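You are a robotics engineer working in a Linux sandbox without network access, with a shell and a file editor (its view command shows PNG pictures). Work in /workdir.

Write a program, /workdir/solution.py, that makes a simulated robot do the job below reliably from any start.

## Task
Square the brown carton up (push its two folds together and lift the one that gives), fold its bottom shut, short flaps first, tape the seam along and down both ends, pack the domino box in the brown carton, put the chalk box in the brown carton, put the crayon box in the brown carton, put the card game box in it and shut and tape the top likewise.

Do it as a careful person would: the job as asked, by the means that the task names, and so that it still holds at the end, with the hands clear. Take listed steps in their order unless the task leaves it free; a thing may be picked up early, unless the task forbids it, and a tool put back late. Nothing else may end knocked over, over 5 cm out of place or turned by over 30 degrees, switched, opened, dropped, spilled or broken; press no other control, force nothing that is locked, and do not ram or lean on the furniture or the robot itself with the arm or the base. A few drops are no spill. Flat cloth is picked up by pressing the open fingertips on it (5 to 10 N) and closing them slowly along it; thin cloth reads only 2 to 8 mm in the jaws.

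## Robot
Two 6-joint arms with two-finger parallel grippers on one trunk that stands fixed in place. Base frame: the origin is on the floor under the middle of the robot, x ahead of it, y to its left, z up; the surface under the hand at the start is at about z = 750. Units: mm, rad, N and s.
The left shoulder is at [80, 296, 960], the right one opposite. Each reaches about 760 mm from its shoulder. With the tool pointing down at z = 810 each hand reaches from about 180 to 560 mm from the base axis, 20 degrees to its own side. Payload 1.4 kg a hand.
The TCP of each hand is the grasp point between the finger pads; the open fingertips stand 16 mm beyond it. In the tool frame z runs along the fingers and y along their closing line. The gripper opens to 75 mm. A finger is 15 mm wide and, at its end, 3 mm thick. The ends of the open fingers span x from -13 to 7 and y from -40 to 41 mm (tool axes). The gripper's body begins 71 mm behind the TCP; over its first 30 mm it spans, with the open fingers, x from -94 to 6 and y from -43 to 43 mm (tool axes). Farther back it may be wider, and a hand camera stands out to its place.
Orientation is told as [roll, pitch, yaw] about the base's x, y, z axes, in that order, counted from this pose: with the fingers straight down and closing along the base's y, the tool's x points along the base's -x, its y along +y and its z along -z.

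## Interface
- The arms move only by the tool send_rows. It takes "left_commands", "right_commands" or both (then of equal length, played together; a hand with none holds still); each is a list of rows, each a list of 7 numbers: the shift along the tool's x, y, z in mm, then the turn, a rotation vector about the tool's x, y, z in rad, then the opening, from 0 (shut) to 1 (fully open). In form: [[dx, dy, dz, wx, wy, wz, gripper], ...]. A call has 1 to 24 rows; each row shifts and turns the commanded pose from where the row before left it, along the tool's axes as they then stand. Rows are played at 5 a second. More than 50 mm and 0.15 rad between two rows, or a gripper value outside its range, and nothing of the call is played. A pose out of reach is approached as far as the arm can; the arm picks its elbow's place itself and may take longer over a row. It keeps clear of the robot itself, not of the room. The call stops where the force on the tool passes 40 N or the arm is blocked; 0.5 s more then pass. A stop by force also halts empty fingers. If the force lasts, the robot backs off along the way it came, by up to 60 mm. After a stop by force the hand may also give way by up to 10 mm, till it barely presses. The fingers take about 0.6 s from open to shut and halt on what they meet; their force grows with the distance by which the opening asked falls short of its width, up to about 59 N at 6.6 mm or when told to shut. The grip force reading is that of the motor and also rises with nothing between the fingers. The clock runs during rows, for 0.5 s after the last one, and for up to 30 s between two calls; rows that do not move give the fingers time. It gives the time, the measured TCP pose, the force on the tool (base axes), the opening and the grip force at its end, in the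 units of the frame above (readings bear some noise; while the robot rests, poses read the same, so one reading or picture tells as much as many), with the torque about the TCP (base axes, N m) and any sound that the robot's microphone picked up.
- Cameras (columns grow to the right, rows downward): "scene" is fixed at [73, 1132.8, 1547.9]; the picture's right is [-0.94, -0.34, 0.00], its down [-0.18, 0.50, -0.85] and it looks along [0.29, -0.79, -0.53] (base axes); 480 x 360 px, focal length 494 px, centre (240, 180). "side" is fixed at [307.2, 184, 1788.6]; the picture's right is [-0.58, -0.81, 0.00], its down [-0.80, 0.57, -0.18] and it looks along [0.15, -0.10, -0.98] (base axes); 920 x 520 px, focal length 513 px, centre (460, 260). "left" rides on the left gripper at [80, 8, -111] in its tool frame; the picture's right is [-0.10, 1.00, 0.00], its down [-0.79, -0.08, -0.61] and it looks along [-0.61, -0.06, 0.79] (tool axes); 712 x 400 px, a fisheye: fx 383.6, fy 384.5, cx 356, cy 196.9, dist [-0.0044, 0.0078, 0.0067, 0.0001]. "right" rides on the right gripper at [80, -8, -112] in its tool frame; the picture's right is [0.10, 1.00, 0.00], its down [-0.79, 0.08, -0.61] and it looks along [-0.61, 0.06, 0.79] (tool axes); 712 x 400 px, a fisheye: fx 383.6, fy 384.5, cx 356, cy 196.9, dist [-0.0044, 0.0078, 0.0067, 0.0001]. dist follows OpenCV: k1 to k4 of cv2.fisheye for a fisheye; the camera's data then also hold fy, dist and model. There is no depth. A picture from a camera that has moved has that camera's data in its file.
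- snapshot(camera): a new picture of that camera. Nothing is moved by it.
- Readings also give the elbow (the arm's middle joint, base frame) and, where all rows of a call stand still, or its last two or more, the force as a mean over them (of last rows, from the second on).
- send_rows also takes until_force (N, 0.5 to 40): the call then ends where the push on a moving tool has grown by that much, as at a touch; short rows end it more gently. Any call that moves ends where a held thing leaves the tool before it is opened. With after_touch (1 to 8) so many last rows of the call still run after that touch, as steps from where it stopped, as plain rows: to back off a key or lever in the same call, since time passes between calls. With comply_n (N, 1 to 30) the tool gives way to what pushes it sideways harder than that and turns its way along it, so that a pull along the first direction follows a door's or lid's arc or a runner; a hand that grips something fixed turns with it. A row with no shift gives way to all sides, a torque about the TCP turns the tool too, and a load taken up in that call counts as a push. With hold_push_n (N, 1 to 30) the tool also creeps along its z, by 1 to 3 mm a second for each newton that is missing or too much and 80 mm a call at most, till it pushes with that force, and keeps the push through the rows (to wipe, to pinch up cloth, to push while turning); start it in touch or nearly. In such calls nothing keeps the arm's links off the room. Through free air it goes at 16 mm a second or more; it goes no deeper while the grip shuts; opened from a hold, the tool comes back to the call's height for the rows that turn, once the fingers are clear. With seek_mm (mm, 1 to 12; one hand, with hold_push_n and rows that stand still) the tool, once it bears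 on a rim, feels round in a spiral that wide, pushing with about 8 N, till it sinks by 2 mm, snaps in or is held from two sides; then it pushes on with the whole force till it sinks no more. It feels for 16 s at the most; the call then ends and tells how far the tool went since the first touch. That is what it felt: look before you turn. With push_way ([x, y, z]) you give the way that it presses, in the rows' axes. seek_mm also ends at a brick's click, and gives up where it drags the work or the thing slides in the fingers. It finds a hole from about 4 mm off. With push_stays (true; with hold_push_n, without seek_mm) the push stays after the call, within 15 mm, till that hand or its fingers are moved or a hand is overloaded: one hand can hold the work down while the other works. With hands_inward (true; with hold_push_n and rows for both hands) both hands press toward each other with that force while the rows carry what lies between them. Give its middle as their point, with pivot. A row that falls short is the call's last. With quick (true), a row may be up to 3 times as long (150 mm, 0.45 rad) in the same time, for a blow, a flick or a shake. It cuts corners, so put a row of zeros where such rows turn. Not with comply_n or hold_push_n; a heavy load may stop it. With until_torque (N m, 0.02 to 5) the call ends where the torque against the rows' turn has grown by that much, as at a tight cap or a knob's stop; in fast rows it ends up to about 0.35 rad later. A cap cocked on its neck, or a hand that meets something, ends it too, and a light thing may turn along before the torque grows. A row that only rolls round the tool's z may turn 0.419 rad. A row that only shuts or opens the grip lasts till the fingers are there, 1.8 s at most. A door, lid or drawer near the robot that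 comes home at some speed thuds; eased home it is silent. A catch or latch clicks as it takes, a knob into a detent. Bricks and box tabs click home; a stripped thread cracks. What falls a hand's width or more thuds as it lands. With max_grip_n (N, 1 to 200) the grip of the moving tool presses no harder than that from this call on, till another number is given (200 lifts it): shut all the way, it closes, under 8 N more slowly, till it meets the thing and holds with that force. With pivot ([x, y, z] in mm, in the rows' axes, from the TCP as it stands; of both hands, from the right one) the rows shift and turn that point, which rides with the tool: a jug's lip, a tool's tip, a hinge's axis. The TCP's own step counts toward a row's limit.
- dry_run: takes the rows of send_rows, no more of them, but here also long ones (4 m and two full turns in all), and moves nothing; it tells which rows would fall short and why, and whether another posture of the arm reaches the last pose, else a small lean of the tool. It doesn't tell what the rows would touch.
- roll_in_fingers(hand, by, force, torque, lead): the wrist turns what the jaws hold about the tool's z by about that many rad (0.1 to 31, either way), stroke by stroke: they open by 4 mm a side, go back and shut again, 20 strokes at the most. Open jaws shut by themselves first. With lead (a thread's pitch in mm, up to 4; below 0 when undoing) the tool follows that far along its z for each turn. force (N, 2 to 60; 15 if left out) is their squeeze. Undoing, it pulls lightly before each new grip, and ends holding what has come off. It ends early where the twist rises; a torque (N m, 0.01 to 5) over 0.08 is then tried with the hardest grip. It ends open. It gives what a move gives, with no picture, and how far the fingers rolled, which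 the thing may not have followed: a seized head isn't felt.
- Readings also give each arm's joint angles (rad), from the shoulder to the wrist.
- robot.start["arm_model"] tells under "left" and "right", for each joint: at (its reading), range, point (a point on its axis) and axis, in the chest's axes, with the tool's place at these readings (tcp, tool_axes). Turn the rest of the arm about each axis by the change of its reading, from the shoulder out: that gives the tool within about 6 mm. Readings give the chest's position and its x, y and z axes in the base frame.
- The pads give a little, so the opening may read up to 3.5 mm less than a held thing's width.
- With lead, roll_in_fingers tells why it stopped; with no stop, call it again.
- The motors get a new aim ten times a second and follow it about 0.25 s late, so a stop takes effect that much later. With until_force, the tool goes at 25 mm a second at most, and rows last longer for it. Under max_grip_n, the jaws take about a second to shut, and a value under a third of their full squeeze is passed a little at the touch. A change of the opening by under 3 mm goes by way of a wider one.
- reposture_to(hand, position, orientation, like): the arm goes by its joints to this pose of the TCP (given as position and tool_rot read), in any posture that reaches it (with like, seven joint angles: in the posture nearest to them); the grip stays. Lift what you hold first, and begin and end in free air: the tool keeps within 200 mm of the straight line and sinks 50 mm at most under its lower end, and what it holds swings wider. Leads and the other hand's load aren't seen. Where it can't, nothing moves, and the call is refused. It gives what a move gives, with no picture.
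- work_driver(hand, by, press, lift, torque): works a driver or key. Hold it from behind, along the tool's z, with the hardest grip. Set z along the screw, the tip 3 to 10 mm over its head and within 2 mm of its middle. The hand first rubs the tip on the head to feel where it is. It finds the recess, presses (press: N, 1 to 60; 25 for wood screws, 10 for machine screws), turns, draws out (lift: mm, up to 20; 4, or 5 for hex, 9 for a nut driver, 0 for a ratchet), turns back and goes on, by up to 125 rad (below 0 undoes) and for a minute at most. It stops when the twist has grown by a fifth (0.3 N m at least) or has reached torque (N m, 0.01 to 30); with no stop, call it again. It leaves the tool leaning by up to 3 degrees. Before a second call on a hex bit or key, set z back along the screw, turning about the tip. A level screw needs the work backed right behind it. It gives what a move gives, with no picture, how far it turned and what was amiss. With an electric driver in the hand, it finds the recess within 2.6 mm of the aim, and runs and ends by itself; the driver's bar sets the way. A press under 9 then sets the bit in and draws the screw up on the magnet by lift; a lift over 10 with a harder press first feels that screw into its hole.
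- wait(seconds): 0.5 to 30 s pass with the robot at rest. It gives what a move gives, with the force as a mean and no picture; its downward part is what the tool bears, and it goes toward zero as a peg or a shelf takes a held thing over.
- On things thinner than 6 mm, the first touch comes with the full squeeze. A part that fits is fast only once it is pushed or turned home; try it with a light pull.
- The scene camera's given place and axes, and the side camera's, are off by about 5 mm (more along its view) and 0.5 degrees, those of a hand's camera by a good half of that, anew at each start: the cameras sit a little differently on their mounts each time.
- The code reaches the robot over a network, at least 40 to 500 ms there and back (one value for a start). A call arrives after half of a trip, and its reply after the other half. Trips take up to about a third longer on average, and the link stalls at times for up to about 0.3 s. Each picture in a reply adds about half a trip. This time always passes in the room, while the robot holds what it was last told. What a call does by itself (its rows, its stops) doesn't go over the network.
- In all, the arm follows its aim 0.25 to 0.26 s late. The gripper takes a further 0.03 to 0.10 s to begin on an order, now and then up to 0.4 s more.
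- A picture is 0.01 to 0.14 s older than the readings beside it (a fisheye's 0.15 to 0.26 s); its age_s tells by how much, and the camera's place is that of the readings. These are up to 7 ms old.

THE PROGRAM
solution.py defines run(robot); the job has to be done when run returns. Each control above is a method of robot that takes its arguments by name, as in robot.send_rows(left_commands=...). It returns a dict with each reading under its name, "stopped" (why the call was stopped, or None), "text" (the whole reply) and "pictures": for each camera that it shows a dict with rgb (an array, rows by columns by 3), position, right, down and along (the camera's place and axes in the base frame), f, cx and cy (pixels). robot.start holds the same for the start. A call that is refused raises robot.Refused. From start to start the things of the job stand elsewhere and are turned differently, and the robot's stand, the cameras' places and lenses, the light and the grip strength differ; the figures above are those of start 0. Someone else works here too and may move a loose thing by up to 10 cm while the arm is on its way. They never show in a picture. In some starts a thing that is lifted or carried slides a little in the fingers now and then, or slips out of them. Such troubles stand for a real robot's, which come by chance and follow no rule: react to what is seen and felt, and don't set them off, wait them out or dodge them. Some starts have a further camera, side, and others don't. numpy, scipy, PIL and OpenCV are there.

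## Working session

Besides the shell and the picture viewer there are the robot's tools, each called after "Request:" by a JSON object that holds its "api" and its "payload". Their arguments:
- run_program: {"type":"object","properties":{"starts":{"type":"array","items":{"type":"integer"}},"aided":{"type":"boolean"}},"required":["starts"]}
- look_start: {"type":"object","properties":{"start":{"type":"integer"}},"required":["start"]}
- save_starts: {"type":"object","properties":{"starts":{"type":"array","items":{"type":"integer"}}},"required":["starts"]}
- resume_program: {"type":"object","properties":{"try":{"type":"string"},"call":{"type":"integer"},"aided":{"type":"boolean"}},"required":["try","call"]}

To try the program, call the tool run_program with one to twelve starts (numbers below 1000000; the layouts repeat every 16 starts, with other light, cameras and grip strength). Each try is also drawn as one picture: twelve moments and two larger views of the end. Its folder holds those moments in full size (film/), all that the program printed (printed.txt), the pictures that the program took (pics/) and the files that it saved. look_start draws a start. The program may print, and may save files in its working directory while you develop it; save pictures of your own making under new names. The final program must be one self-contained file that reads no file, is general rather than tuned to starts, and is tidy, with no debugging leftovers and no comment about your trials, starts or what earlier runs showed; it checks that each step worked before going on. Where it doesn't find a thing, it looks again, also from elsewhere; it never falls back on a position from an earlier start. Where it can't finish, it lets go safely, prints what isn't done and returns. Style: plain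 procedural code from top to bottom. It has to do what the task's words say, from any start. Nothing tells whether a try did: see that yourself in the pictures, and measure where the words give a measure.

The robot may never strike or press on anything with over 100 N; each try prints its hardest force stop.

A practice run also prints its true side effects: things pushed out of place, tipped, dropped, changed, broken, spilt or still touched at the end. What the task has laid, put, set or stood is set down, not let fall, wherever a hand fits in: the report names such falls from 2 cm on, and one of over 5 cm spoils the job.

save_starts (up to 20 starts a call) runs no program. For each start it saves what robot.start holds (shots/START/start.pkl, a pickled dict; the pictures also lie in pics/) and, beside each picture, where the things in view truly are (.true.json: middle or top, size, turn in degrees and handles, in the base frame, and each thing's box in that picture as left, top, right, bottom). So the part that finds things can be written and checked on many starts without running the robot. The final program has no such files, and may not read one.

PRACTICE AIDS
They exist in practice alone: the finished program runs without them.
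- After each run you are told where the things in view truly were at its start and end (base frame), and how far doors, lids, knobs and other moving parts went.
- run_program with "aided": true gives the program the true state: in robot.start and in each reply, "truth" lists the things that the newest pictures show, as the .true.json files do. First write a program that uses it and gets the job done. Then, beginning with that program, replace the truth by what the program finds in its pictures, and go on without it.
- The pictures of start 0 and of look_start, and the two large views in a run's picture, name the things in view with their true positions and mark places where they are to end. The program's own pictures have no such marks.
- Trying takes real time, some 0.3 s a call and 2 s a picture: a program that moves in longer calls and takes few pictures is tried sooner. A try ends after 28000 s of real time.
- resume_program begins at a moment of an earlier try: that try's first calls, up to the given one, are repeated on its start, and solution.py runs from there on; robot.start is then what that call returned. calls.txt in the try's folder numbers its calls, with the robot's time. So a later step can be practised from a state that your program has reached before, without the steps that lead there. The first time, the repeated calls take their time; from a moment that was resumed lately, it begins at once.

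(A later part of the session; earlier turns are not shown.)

```bash
cd /workdir; ls; ls dev src; wc -l src/*.py dev/aid.py; cat src/a_motion.py
```

```text
dev
pics
runs
shots
solution.py
src
src_v1
src_v2
start0
v
dev:
__pycache__
aid.py
arm2.py
cam.py
crop.py
e1.py
e2.py
e3.py
ed.py
fake.py
fake2.py
fk.sh
hand.py
kin.py
last.sh
lay.py
lib.py
lk.py
mont.py
p.sh
s1.py
s10.py
s11.py
s12.py
s13.py
s2.py
s3.py
s4.py
s5.py
s6.py
s7.py
s8.py
s9.py
steps.py
tr.sh

src:
a_motion.py
c_steps.py
  421 src/a_motion.py
  837 src/c_steps.py
  116 dev/aid.py
 1374 total
"""Squares up a flat carton, tapes its bottom, packs four boxes in it and tapes its top.

Lengths are in mm, forces in N and angles in degrees, apart from joint angles (rad).
An aim is (position, axes, opening, force): a pose of a hand and the force it is to exert there.
"""
from itertools import product
from math import acos, asin, atan2, cos, degrees, hypot, pi, radians, sin

import cv2
import numpy as np
from scipy.spatial.transform import Rotation

ZERO = np.zeros(3)
UP = np.array([0., 0., 1.])
HANDS = ('left', 'right')
SIDE = {'left': 1, 'right': -1}

ARM_BASE = {'left': np.array([60., 300., 960.]), 'right': np.array([60., -300., 960.])}
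JOINT_LOW = np.array([-2.58, -1.536, 0.035, -1.536, -1.536, -2.059])
JOINT_HIGH = np.array([2.58, 2.059, 3.054, 1.536, 1.536, 2.059])
JOINT_STIFFNESS = np.array([80., 80., 80., 10., 10., 10.])
WRIST_TO_TCP = np.array([44., 0., 166.3])
HAND_OUTLINE = np.array([(x, y, z) for x in (-94, -44, 6) for y in (-43, 43) for z in (-71, -101)]
                        + [(x, y, z) for x, z in ((98, -105), (98, -135), (-94, -55), (-50, -30)) for y in (-14, 14)]
                        + [(40, 0, -117), (-80, 0, -170), (-10, 0, -170), (-44, 0, -235), (0, 40, 16), (0, -40, 16)], float)
BEAM = (np.array([40., 0., 0.]), 0., (240., 840.), 885.)
NOTHING = (ZERO, 0., (1., 1.), 0.)

BOARD_TOP = 759.
BOARD_SIZE = (400., 880.)
LENGTH, WIDTH, HEIGHT, FLAP = 203.4, 143.4, 94., 70.
BOTTOM_UP_Z, UPRIGHT_Z = BOARD_TOP + 121, BOARD_TOP + 52.3
TAPING_HEADING = 153.
CREASE_TIME = 8.
CLAMP_FORCE = 6.
BOX_GRIP = 30.
BOXES = {'domino box': (115., 46., 36.), 'chalk box': (85., 45., 30.),
         'crayon box': (95., 50., 28.), 'card game box': (82., 54., 24.)}
# For each box: its place along the carton, the height of what lies under it, and the hand's pitch as it grips.
PACKING = {'domino box': (58., 2., 8), 'chalk box': (-58., 2., 20), 'crayon box': (0., 0., 20), 'card game box': (0., 28., 0)}

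GUN_HUB = np.array([-110., 57.5, 0.])
GUN_HANDLE = np.array([-195., 32., -3.])
GUN_OUTLINE = np.array([(x, y, z) for x, y in ((12, 0), (-12, 35), (-60, 80), (-110, 112), (-110, 0), (-290, 32))
                        for z in (-25, 25)], float)
GUN_LYING_Z = BOARD_TOP + 27

arms = {}
world = {}


class Trouble(Exception):
    """A step could not be carried through."""


class Stopped(Trouble):
    """The robot ended a move by itself."""


# ---------------------------------------------------------------- geometry

def vec(*parts):
    return np.array(parts, float)


def unit(v):
    return v / np.linalg.norm(v)


def flat(v):
    return vec(v[0], v[1], 0)


def bearing(v):
    return degrees(atan2(v[1], v[0]))


def heading(angle):
    return vec(cos(radians(angle)), sin(radians(angle)), 0)


def wrapped(angle, period=360.):
    return (angle + period / 2) % period - period / 2


def about_x(angle):
    c, s = cos(radians(angle)), sin(radians(angle))
    return np.array([[1, 0, 0], [0, c, -s], [0, s, c]])


def about_y(angle):
    c, s = cos(radians(angle)), sin(radians(angle))
    return np.array([[c, 0, s], [0, 1, 0], [-s, 0, c]])


def about_z(angle):
    c, s = cos(radians(angle)), sin(radians(angle))
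    return np.array([[c, -s, 0], [s, c, 0], [0, 0, 1]])


def about(axis, angle):
    return Rotation.from_rotvec(axis * radians(angle)).as_matrix()


def turn_between(a, b):
    return Rotation.from_matrix(a.T @ b).as_rotvec()


def blend(a, b, share):
    return a @ Rotation.from_rotvec(turn_between(a, b) * share).as_matrix()


def axes(z, x):
    z = unit(z)
    x = unit(x - z * (x @ z))
    return np.column_stack([x, np.cross(z, x), z])


def block(low, high):
    return np.array([(x, y, z) for x in (low[0], high[0]) for y in (low[1], high[1]) for z in (low[2], high[2])], float)


def box_corners(name, centre, yaw):
    length, width, height = BOXES[name]
    return flat(centre) + block((-length / 2, -width / 2, BOARD_TOP), (length / 2, width / 2, BOARD_TOP + height)) @ about_z(yaw).T


def leaning(way, lean):
    """Tool axes that point down and by lean toward way, with the camera on the low side."""
    return axes(way * sin(radians(lean)) - UP * cos(radians(lean)), -way - UP * 0.5)


def fingertip(point, tool, opening=0., force=ZERO, edge=-3.):
    """The aim that puts the fingers' ends, at x = edge, on a point."""
    return point - tool @ vec(edge, 0, 16), tool, opening, force


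def shifted(aim, shift):
    return aim[0] + shift, aim[1], aim[2], ZERO


def backed(aim, distance):
    return shifted(aim, -aim[1][:, 2] * distance)


# ---------------------------------------------------------------- arm model

def arm_chain(hand, joints):
    """Pose of the tool, and each joint's axis and a point on it."""
    j = np.degrees(joints)
    turret = about_z(j[0])
    shoulder = ARM_BASE[hand] + turret[:, 0] * 20
    elbow = shoulder + (turret @ about_y(j[1]))[:, 2] * 264
    fore = elbow + turret @ about_y(j[1] + j[2]) @ vec(-60, 0, 245)
    pitched = turret @ about_y(j[1] + j[2] + j[3])
    wrist = fore + pitched[:, 2] * 74
    tool = pitched @ about_x(j[4]) @ about_z(j[5])
    hinges = [(UP, ARM_BASE[hand]), (turret[:, 1], shoulder), (turret[:, 1], elbow), (turret[:, 1], fore),
              (pitched[:, 0], wrist), (tool[:, 2], wrist)]
    return wrist + tool @ WRIST_TO_TCP, tool, hinges


def arm_joints(hand, position, tool):
    """Joint angles for a pose and their margin to the limits; below 0 it is out of reach."""
    wrist = position - tool @ WRIST_TO_TCP - ARM_BASE[hand]
    local = about_z(-bearing(wrist)) @ tool
    sway = -asin(min(1., max(-1., local[1, 2])))
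    pitch = atan2(local[0, 2], local[2, 2])
    rest = (about_y(degrees(pitch)) @ about_x(degrees(sway))).T @ local
    out, high = hypot(wrist[0], wrist[1]) - 20 - 74 * sin(pitch), wrist[2] - 74 * cos(pitch)
    upper, fore = 264., hypot(245, 60)
    stretch = (out ** 2 + high ** 2 - upper ** 2 - fore ** 2) / (2 * upper * fore)
    bend = acos(min(1., max(-1., stretch)))
    shoulder = atan2(out, high) - atan2(fore * sin(bend), upper + fore * cos(bend))
    elbow = bend + atan2(60, 245)
    joints = vec(radians(bearing(wrist)), shoulder, elbow, wrapped(pitch - shoulder - elbow, 2 * pi), sway,
                 atan2(rest[1, 0], rest[0, 0]))
    return joints, min((joints - JOINT_LOW).min(), (JOINT_HIGH - joints).min(), bend - 0.15 - max(0., stretch - 1))


def margin(hand, aim):
    return arm_joints(hand, aim[0], aim[1])[1]


def within_reach(hand, aim, axis=None):
    """The aim, tilted outward about the fingers' ends by as little as the arm needs."""
    tip = aim[0] + aim[1][:, 2] * 16
    if axis is None:
        axis = np.cross(unit(flat(tip - ARM_BASE[hand])), UP)
    for tilt in range(0, 60, 3):
        tool = about(axis, tilt) @ aim[1]
        tilted = (tip - tool[:, 2] * 16, tool, aim[2], aim[3])
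        if margin(hand, tilted) > 0.2:
            return tilted
    return aim


def sprung_pose(hand, aim):
    """The pose to command so that the soft joints give the aim's force and carry the hand's load."""
    position, tool, _, force = aim
    load = arms['load'][hand]
    if load is None and not force.any():
        return position, tool
    torque = ZERO
    if load is not None:
        weight, centre, contact = load
        torque = np.cross(tool @ centre, UP * weight) + np.cross(tool @ contact, force)
        force = force + UP * weight
    joints = arm_joints(hand, position, tool)[0]
    efforts = [axis @ (np.cross(position - point, force) + torque) / 1000 for axis, point in arm_chain(hand, joints)[2]]
    return arm_chain(hand, joints + np.array(efforts) / JOINT_STIFFNESS)[:2]


# ---------------------------------------------------------------- moving

def pose(hand):
    reply = arms['reply']
    tool = Rotation.from_euler('xyz', reply[hand + '_tool_rot']).as_matrix() @ np.diag([-1., 1., -1.])
    return np.array(reply[hand + '_position'], float), tool


def tip_position(hand):
    position, tool = pose(hand)
    return position + tool @ vec(-3, 0, 16)


def jaw_width(hand):
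    return arms['reply'][hand + '_gripper_width']


def take_reply(reply):
    arms['reply'] = reply
    arms['heard'] += ' '.join(line for line in reply['text'].split('\n') if line.startswith('heard'))


def accept_pose(hand, opening):
    arms['sent'][hand] = pose(hand)
    arms['aim'][hand] = (*pose(hand), opening, ZERO)


def regain_pose(hand):
    """After a stop the commanded pose is known only roughly; set it anew, in free air."""
    position, tool = sprung_pose(hand, arms['aim'][hand])
    angles = Rotation.from_matrix(tool @ np.diag([-1., 1., -1.])).as_euler('xyz')
    try:
        take_reply(arms['robot'].reposture_to(hand=hand, position=position.tolist(), orientation=angles.tolist(),
                                              like=list(arms['reply'][hand + '_joint angles'])))
    except arms['robot'].Refused:
        return
    arms['sent'][hand] = position, tool
    arms['astray'].discard(hand)


def move(step=30., rest=0, turn=0.12, grip_force=None, **ways):
    """Lead the named hands together through their lists of aims, in rows of at most step mm."""
    rows = {hand: [arms['aim'][hand]] for hand in ways}
    for leg in range(max(len(way) for way in ways.values())):
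        spans = {hand: (rows[hand][-1], way[min(leg, len(way) - 1)]) for hand, way in ways.items()}
        count = 1
        for hand, (a, b) in spans.items():
            start, end = sprung_pose(hand, a), sprung_pose(hand, b)
            count = max(count, int(np.linalg.norm(end[0] - start[0]) / step + 0.999),
                        int(np.linalg.norm(turn_between(start[1], end[1])) / turn + 0.999))
        for hand, (a, b) in spans.items():
            opening = a[2] if b[2] is None else b[2]
            rows[hand] += [(a[0] + (b[0] - a[0]) * k, blend(a[1], b[1], k), opening, a[3] + (b[3] - a[3]) * k)
                           for k in np.arange(1, count + 1) / count]
    for hand in ways:
        rows[hand] = rows[hand][1:] + [rows[hand][-1]] * rest
        if min(margin(hand, aim) for aim in rows[hand]) < -0.12:
            raise Trouble(f'the {hand} hand cannot reach')
    commands = {hand: rows_to_commands(hand, rows[hand]) for hand in ways}
    for first in range(0, len(next(iter(rows.values()))), 24):
        call = {hand + '_commands': [command for command, _ in commands[hand][first:first + 24]] for hand in ways}
        if grip_force:
            call['max_grip_n'] = grip_force
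        for hand in ways:
            arms['aim'][hand] = rows[hand][first:first + 24][-1]
            arms['sent'][hand] = commands[hand][first:first + 24][-1][1]
        take_reply(arms['robot'].send_rows(**call))
        if arms['reply']['stopped'] or 'out of reach' in arms['reply']['text']:
            for hand in ways:
                accept_pose(hand, arms['aim'][hand][2])
                arms['astray'].add(hand)
            raise Stopped(arms['reply']['stopped'] or 'an arm fell short')


def move_both(stations, **pace):
    move(**{hand: [station[hand] for station in stations] for hand in HANDS}, **pace)


def rows_to_commands(hand, rows):
    commands = []
    position, tool = arms['sent'][hand]
    for aim in rows:
        target = sprung_pose(hand, aim)
        shift, turn = tool.T @ (target[0] - position), turn_between(tool, target[1])
        shift *= min(1., 49.5 / (np.linalg.norm(shift) + 1e-9))
        turn *= min(1., 0.149 / (np.linalg.norm(turn) + 1e-9))
        position, tool = position + tool @ shift, tool @ Rotation.from_rotvec(turn).as_matrix()
        commands.append(([*map(float, shift), *map(float, turn), float(aim[2])], (position, tool)))
    return commands


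def distance_to_block(points, centre, yaw, size, top):
    """How far each point lies outside an upright block; below 0 it is inside."""
    local = (points - flat(centre)) @ about_z(yaw)
    beyond = np.stack([abs(local[..., 0]) - size[0] / 2, abs(local[..., 1]) - size[1] / 2, local[..., 2] - top], -1)
    return np.linalg.norm(np.maximum(beyond, 0), axis=-1) + np.minimum(beyond.max(axis=-1), 0)


def left_fence():
    """The room left of the board, where tall things stand."""
    if world['board'] is None:
        return NOTHING
    centre, yaw = world['board']
    return centre + about_z(yaw) @ vec(100, BOARD_SIZE[1] / 2 + 225, 0), yaw, (560., 400.), 990.


def hand_points(hand, position, tool):
    return position + np.vstack([HAND_OUTLINE, *arms['held'][hand]]) @ tool.T


def curve(controls, shares):
    a, b, c, d = controls
    return [a * (1 - k) ** 3 + 3 * b * k * (1 - k) ** 2 + 3 * c * k * k * (1 - k) + d * k ** 3 for k in shares]


def free_way(hand, goal, other_way):
    """Control points, in joint angles, of a way to an aim that bows up or aside as far as the obstacles need."""
    a, d = arm_joints(hand, *arms['aim'][hand][:2])[0], arm_joints(hand, *goal[:2])[0]
    shares = np.linspace(0, 1, 16)
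    other = HANDS[hand == 'left']
    others = np.array([hand_points(other, *arm_chain(other, joints)[:2]) for joints in curve(other_way, shares)])

    def cost(controls):
        way = curve(controls, shares)
        points = np.array([hand_points(hand, *arm_chain(hand, joints)[:2]) for joints in way])
        rooms = [distance_to_block(points, *obstacle).min(axis=1) for obstacle in (BEAM, world['bulk'], left_fence())]
        rooms.append(points[..., 2].min(axis=1) - BOARD_TOP - 60)
        rooms.append(np.linalg.norm(points[:, :, None] - others[:, None], axis=3).min(axis=(1, 2)) - 40)
        return (np.maximum(0, 40 - np.array(rooms)) ** 2).sum() + 60 * np.linalg.norm(np.diff(way, axis=0), axis=1).sum()

    def options(joints, toward):
        plain = joints + (toward - joints) / 3
        bows = [vec(turn, -rise, -rise * bend, rise * (1 + bend) * keep, 0, 0) for turn in (0, 0.4, -0.4)
                for rise, bend, keep in ((0, 0, 0), (0.4, 0, 1), (0.3, 1, 0.5), (0.7, 0.3, 0.7))]
        return [plain] + [np.clip(joints + bow, JOINT_LOW + 0.05, JOINT_HIGH - 0.05) for bow in bows[1:]]

    controls = [a, options(a, d)[0], options(d, a)[0], d]
    for _ in range(2):
        controls = min(([a, b, controls[2], d] for b in options(a, d)), key=cost)
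        controls = min(([a, controls[1], c, d] for c in options(d, a)), key=cost)
    return controls


def swing(**goals):
    """Take the named hands to their aims by the joints, through free air."""
    ways = {}
    for hand in HANDS:
        goal = goals.get(hand, arms['aim'][hand])
        if hand in goals and margin(hand, goal) < 0:
            raise Trouble(f'the {hand} hand cannot reach')
        ways[hand] = np.linspace(arm_joints(hand, *arms['aim'][hand][:2])[0], arm_joints(hand, *goal[:2])[0], 4)
    fine = np.linspace(0, 1, 60)
    effort = 1e-6
    for hand, goal in goals.items():
        ways[hand] = free_way(hand, goal, ways[HANDS[hand == 'left']])
        poses = [arm_chain(hand, joints)[:2] for joints in curve(ways[hand], fine)]
        effort = np.maximum(effort, [max(np.linalg.norm(b[0] - a[0]) / 42, np.linalg.norm(turn_between(a[1], b[1])) / 0.135)
                                     for a, b in zip(poses, poses[1:])])
    done = np.concatenate([[0], np.cumsum(effort)])
    shares = np.interp(np.linspace(0, done[-1], int(done[-1]) + 2)[1:], done, fine)
    move(step=48, turn=0.147, **{hand: [(*arm_chain(hand, joints)[:2], goal[2], ZERO) for joints in curve(ways[hand], shares)]
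                                 for hand, goal in goals.items()})
    for hand in arms['astray'] & set(goals):
        regain_pose(hand)


def settle(hand, aim, slack=2.):
    """Work off the joints' friction until the hand stands at the aim; gives the offset that it took."""
    offset = arms['aim'][hand][0] - aim[0]
    for _ in range(3):
        error = aim[0] - pose(hand)[0]
        if np.linalg.norm(error) < slack or np.linalg.norm(offset + error) > 20:
            break
        offset = offset + error
        move(**{hand: [shifted(aim, offset)]})
    return offset


def set_jaws(hand, opening, force=None):
    position, tool, _, push = arms['aim'][hand]
    move(rest=1, grip_force=force, **{hand: [(position, tool, opening, push)]})


def dwell(seconds):
    take_reply(arms['robot'].wait(seconds=seconds))


def watch_aim(hand, spot):
    """A raised pose, clear of the work, from which the hand's camera overlooks a spot."""
    joints = vec(radians(bearing(spot - ARM_BASE[hand])), -0.15, np.interp(world['bulk'][3], [870, 1000], [1.62, 1.4]), 1.47, 0, 0)
    return (*arm_chain(hand, joints)[:2], 1., ZERO)


def withdraw(*hands):
    swing(**{hand: watch_aim(hand, world['spot']) for hand in hands})


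def make_way(hand, spot):
    """Turn the other arm aside if it stands where this one has to reach."""
    other = HANDS[hand == 'left']
    line = np.linspace(ARM_BASE[hand], spot, 12)[:, :2]

    def room(aim):
        return np.linalg.norm(hand_points(other, *aim[:2])[:, None, :2] - line, axis=2).min()

    if room(arms['aim'][other]) < 130:
        aims = [watch_aim(other, ARM_BASE[other] + heading(SIDE[hand] * turn)) for turn in (40, 30, 20, 10, 0)]
        swing(**{other: next((aim for aim in aims if room(aim) > 140), aims[-1])})
```

```bash
cd /workdir; cat dev/aid.py
```

```text
"""dev wrapper: builds the job from src/, adds logging, checkpoints and (optionally) truth in place of vision"""
import sys,pickle,os,types,time,copy
sys.path.insert(0,'/workdir/dev')
import numpy as np, lib, steps
from kin import *
np.set_printoptions(precision=1,suppress=True,linewidth=200)
def build(vision):
    J=types.ModuleType('job')
    for f in ['a_motion']+(['b_vision'] if vision else [])+['c_steps']:
        exec(compile(open(f'/workdir/src/{f}.py').read(),f+'.py','exec'),J.__dict__)
    return J
class Spy:
    def __init__(s,r,n=0): s.r=r; s.start=r.start; s.n=n; s.last=r.start; s.log=[]; s.truth={}; s.pics=[]; s.cur={}; s.note(r.start)
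    def note(s,r):
        if 'left_position' in r: s.last=r
        for t in r.get('truth') or []: s.truth[t['name']]=t
        s.cur={t['name']:t for t in r.get('truth') or []} or getattr(s,'cur',{})
    def T(s): return s.cur
    @property
    def Refused(s): return s.r.Refused
    def __getattr__(s,k):
        def f(**kw):
            r=getattr(s.r,k)(**kw); s.n+=1; s.note(r)
            if hasattr(s,'hook'): s.hook(k,kw,r)
            return r
        return f
def fmt(v): return ' '.join(f'{x:.0f}' for x in v)
def state(spy):
    T=spy.T(); o=steps.cpose(spy) if T else None; g=lambda n:(f"{T['brown carton '+n]['now']:.0f}" if 'brown carton '+n in T else '?')
    if o is None: return ''
    return f"C {fmt(o[0])} top {o[1][0,0]:.2f} {o[1][1,0]:.2f} {o[1][2,0]:.2f} az {degrees(atan2(o[1][1,1],o[1][0,1]))%180:.0f} th {o[2]:.0f} b "+' '.join(g(k+' bottom flap') for k in('left','right','front','back'))+' t '+' '.join(g(k+' top flap') for k in('left','right','front','back'))
def truth_layer(J,spy,fake):
    W=J.world
    def snap(tag,hands=J.HANDS,fixed=()):
        if fake or getattr(J,'NOSNAP',0): return
        P={}
        for c in list(hands)+list(fixed): P[c]=spy.snapshot(camera=c)['pictures'][c]
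        spy.pics.append(dict(tag=tag,n=spy.n,pics=P,truth=copy.deepcopy(spy.T()),alltruth=copy.deepcopy(spy.truth),world=copy.deepcopy(W),reply={k:v for k,v in spy.last.items() if k not in('pictures','truth')}))
    def gun():
        g=spy.truth['red tape gun']; W['gun']=J.flat(np.array(g['centre'])+Rz(radians(g['yaw']))@V(31,7.5,0)),g['yaw']
    def box(n): t=spy.truth[n]; W['boxes'][n]=J.flat(t['centre']),t['yaw']
    def survey():
        J.swing(**{h:(*J.arm_chain(h,V(-J.SIDE[h]*0.3,0,1.6,1.45,0,0))[:2],1.,J.ZERO) for h in J.HANDS}); snap('survey',fixed=('scene','side'))
        import lay; k=int(os.environ.get('LAY') or os.getcwd().split('start')[-1])%16; W['board']=V(*lay.BOARD[k],0),0.
        for n,t in {**lay.truth(k+16),**lay.truth(k)}.items(): spy.truth.setdefault(n,t)
        spy.truth.setdefault('red tape gun',{'centre':[lay.BOARD[k][0]+9,lay.BOARD[k][1]-360,788],'yaw':0})
        for n in J.BOXES: box(n)
        gun(); t=spy.truth['brown carton inside']; y=t['yaw']+90; W['tube']=J.flat(np.array(t['top'])+Rz(radians(y))@V(45,0,0)),y,0.
    def see_tube():
        snap('tube',fixed=('scene',))
        if fake: return True
        c,R,th=steps.cpose(spy); W['tube']=J.flat(c-R@V(0,-70*cos(radians(th)),70*sin(radians(th)))),degrees(atan2(R[1,1],R[0,1]))-90,th; return True
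    def carton(tag,level=None):
        snap(tag,fixed=('scene',))
        if fake: W['short']=W['long']=(90,90); return True
        c,R,th=steps.cpose(spy); want={J.BOTTOM_UP_Z:-1,J.UPRIGHT_Z:1,None:0}[level]
        if abs(R[2,0]-want)>0.15 or level and abs(c[2]-level)>12: raise J.Trouble('carton stands wrong')
        end='bottom' if want<0 else 'top'; g=lambda n:spy.truth.get(f'brown carton {n} {end} flap',{'now':0})['now']
        W['short']=g('left'),g('right'); W['long']=g('front'),g('back')
        c,R,th=steps.cpose(spy); a=degrees(atan2(R[1,1],R[0,1]))%180 if abs(R[2,1])<.7 else degrees(atan2(R[1,0],R[0,0]))%180
        W['carton']=J.flat(c),a; return True
    def see_box(n,h):
        snap('box '+n,(h,))
        if not fake: box(n)
        return True
    def see_gun():
        snap('gun',('right',))
        if not fake: gun()
        return True
    def see_roller(level):
        snap(f'roller {level}',('left',),('scene',))
        if fake: return J.ZERO
        p,R=J.pose('right'); err=lib.true_gun(spy.truth['red tape gun'],R@J.gun_grip(True)[1].T)[0]-J.roller_position(); print('roller error',err); return err
    J.__dict__.update(survey=survey,see_tube=see_tube,see_carton=lambda l:carton(f'carton {l}',l),see_carton_on_side=lambda:carton('side'),
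        see_box=see_box,find_box=lambda n:None if fake else box(n),see_gun=see_gun,find_gun=gun,see_roller=see_roller)
def make(vision=False,frm=None,steps_=None,patch=None):
    """frm=(run,step): go on from that run's checkpoint"""
    def run(robot):
        fake=type(robot).__name__=='Fake2'; J=build(vision); spy=Spy(robot); J.begin(spy); first=0; marks={}
        if not vision: truth_layer(J,spy,fake)
        if frm:
            marks=pickle.load(open(f'/workdir/runs/{frm[0]}/marks.pkl','rb')); m=marks[frm[1]]; first=frm[1]; marks={k:v for k,v in marks.items() if k<first}
            J.world.update(m['world']); J.arms.update(m['arms']); spy.n=m['n']; spy.truth={**m['truth'],**spy.truth}
        if patch: patch(J,spy)
        out=open('trace.txt','w')
        def hook(k,kw,r):
            if fake: return robot.check(J,k,kw)
            if k=='snapshot': return
            f=sys._getframe(2); names=[]
            while f and f.f_code.co_filename in('a_motion.py','b_vision.py','c_steps.py'):
                if f.f_code.co_filename!='a_motion.py': names.append(f'{f.f_code.co_name}:{f.f_lineno}')
                f=f.f_back
            hs=[h for h in J.HANDS if h+'_commands' in kw]; J.arms['reply']=r
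            s=f"{spy.n} t{r['clock']:.0f} {'<'.join(names[:2])} "+' '.join(f"{h[0]}[{fmt(J.pose(h)[0]-J.arms['aim'][h][0])} F {fmt(r[h+'_wrist_force'])} w{J.jaw_width(h):.0f}]" for h in hs)+' | '+state(spy)
            g=spy.T().get('red tape gun')
            if g and J.arms['load']['right'] and J.world['carton'] and any(n.startswith('run_tape') for n in names):
                o=steps.cpose(spy); e=J.heading(J.world['carton'][1]); A=np.array([e,np.cross(e,lib.UP),lib.UP])
                if o: s+=' roller '+fmt(A@(lib.true_gun(g,J.pose('right')[1]@J.gun_grip(True)[1].T)[0]-o[0]-lib.UP*52.3))
            for n in J.BOXES:
                if n in spy.T() and any(x.startswith(('pack_box','pick_box','drag','move_box')) for x in names):
                    t=spy.T()[n]
                    if np.abs(np.array(t['centre'])-seen.get(n,0)).max()>1.5: s+=f" {n[:4]} {fmt(t['centre'])} y{t['yaw']:.0f} t{t.get('tilt',0):.0f}"
                    seen[n]=np.array(t['centre'])
            s+=' '+' '.join(l[:150] for l in r['text'].split('\n') if l.startswith(('heard','stopped')) or 'reach' in l)
            print(s,file=out,flush=True)
        seen={}; spy.hook=hook
        try:
            for i in range(first,(steps_ or len(J.STEPS))+1):
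                marks[i]=dict(n=spy.n,world=copy.deepcopy(J.world),arms={k:copy.deepcopy(v) for k,v in J.arms.items() if k not in('robot','reply')},truth=copy.deepcopy(spy.truth),reply={k:v for k,v in spy.last.items() if k!='pictures'})
                pickle.dump(marks,open('marks.pkl','wb')); print('step',i,'call',spy.n,'t',spy.last['clock'],'' if fake else state(spy),flush=True)
                if i<(steps_ or len(J.STEPS)): J.STEPS[i]()
        except J.Trouble:
            print(''.join(l for l in __import__('traceback').format_exc().splitlines(True)[-7:]),state(spy) if not fake else '')
        finally:
            pickle.dump(spy.pics,open('looks.pkl','wb'))
    return run
```

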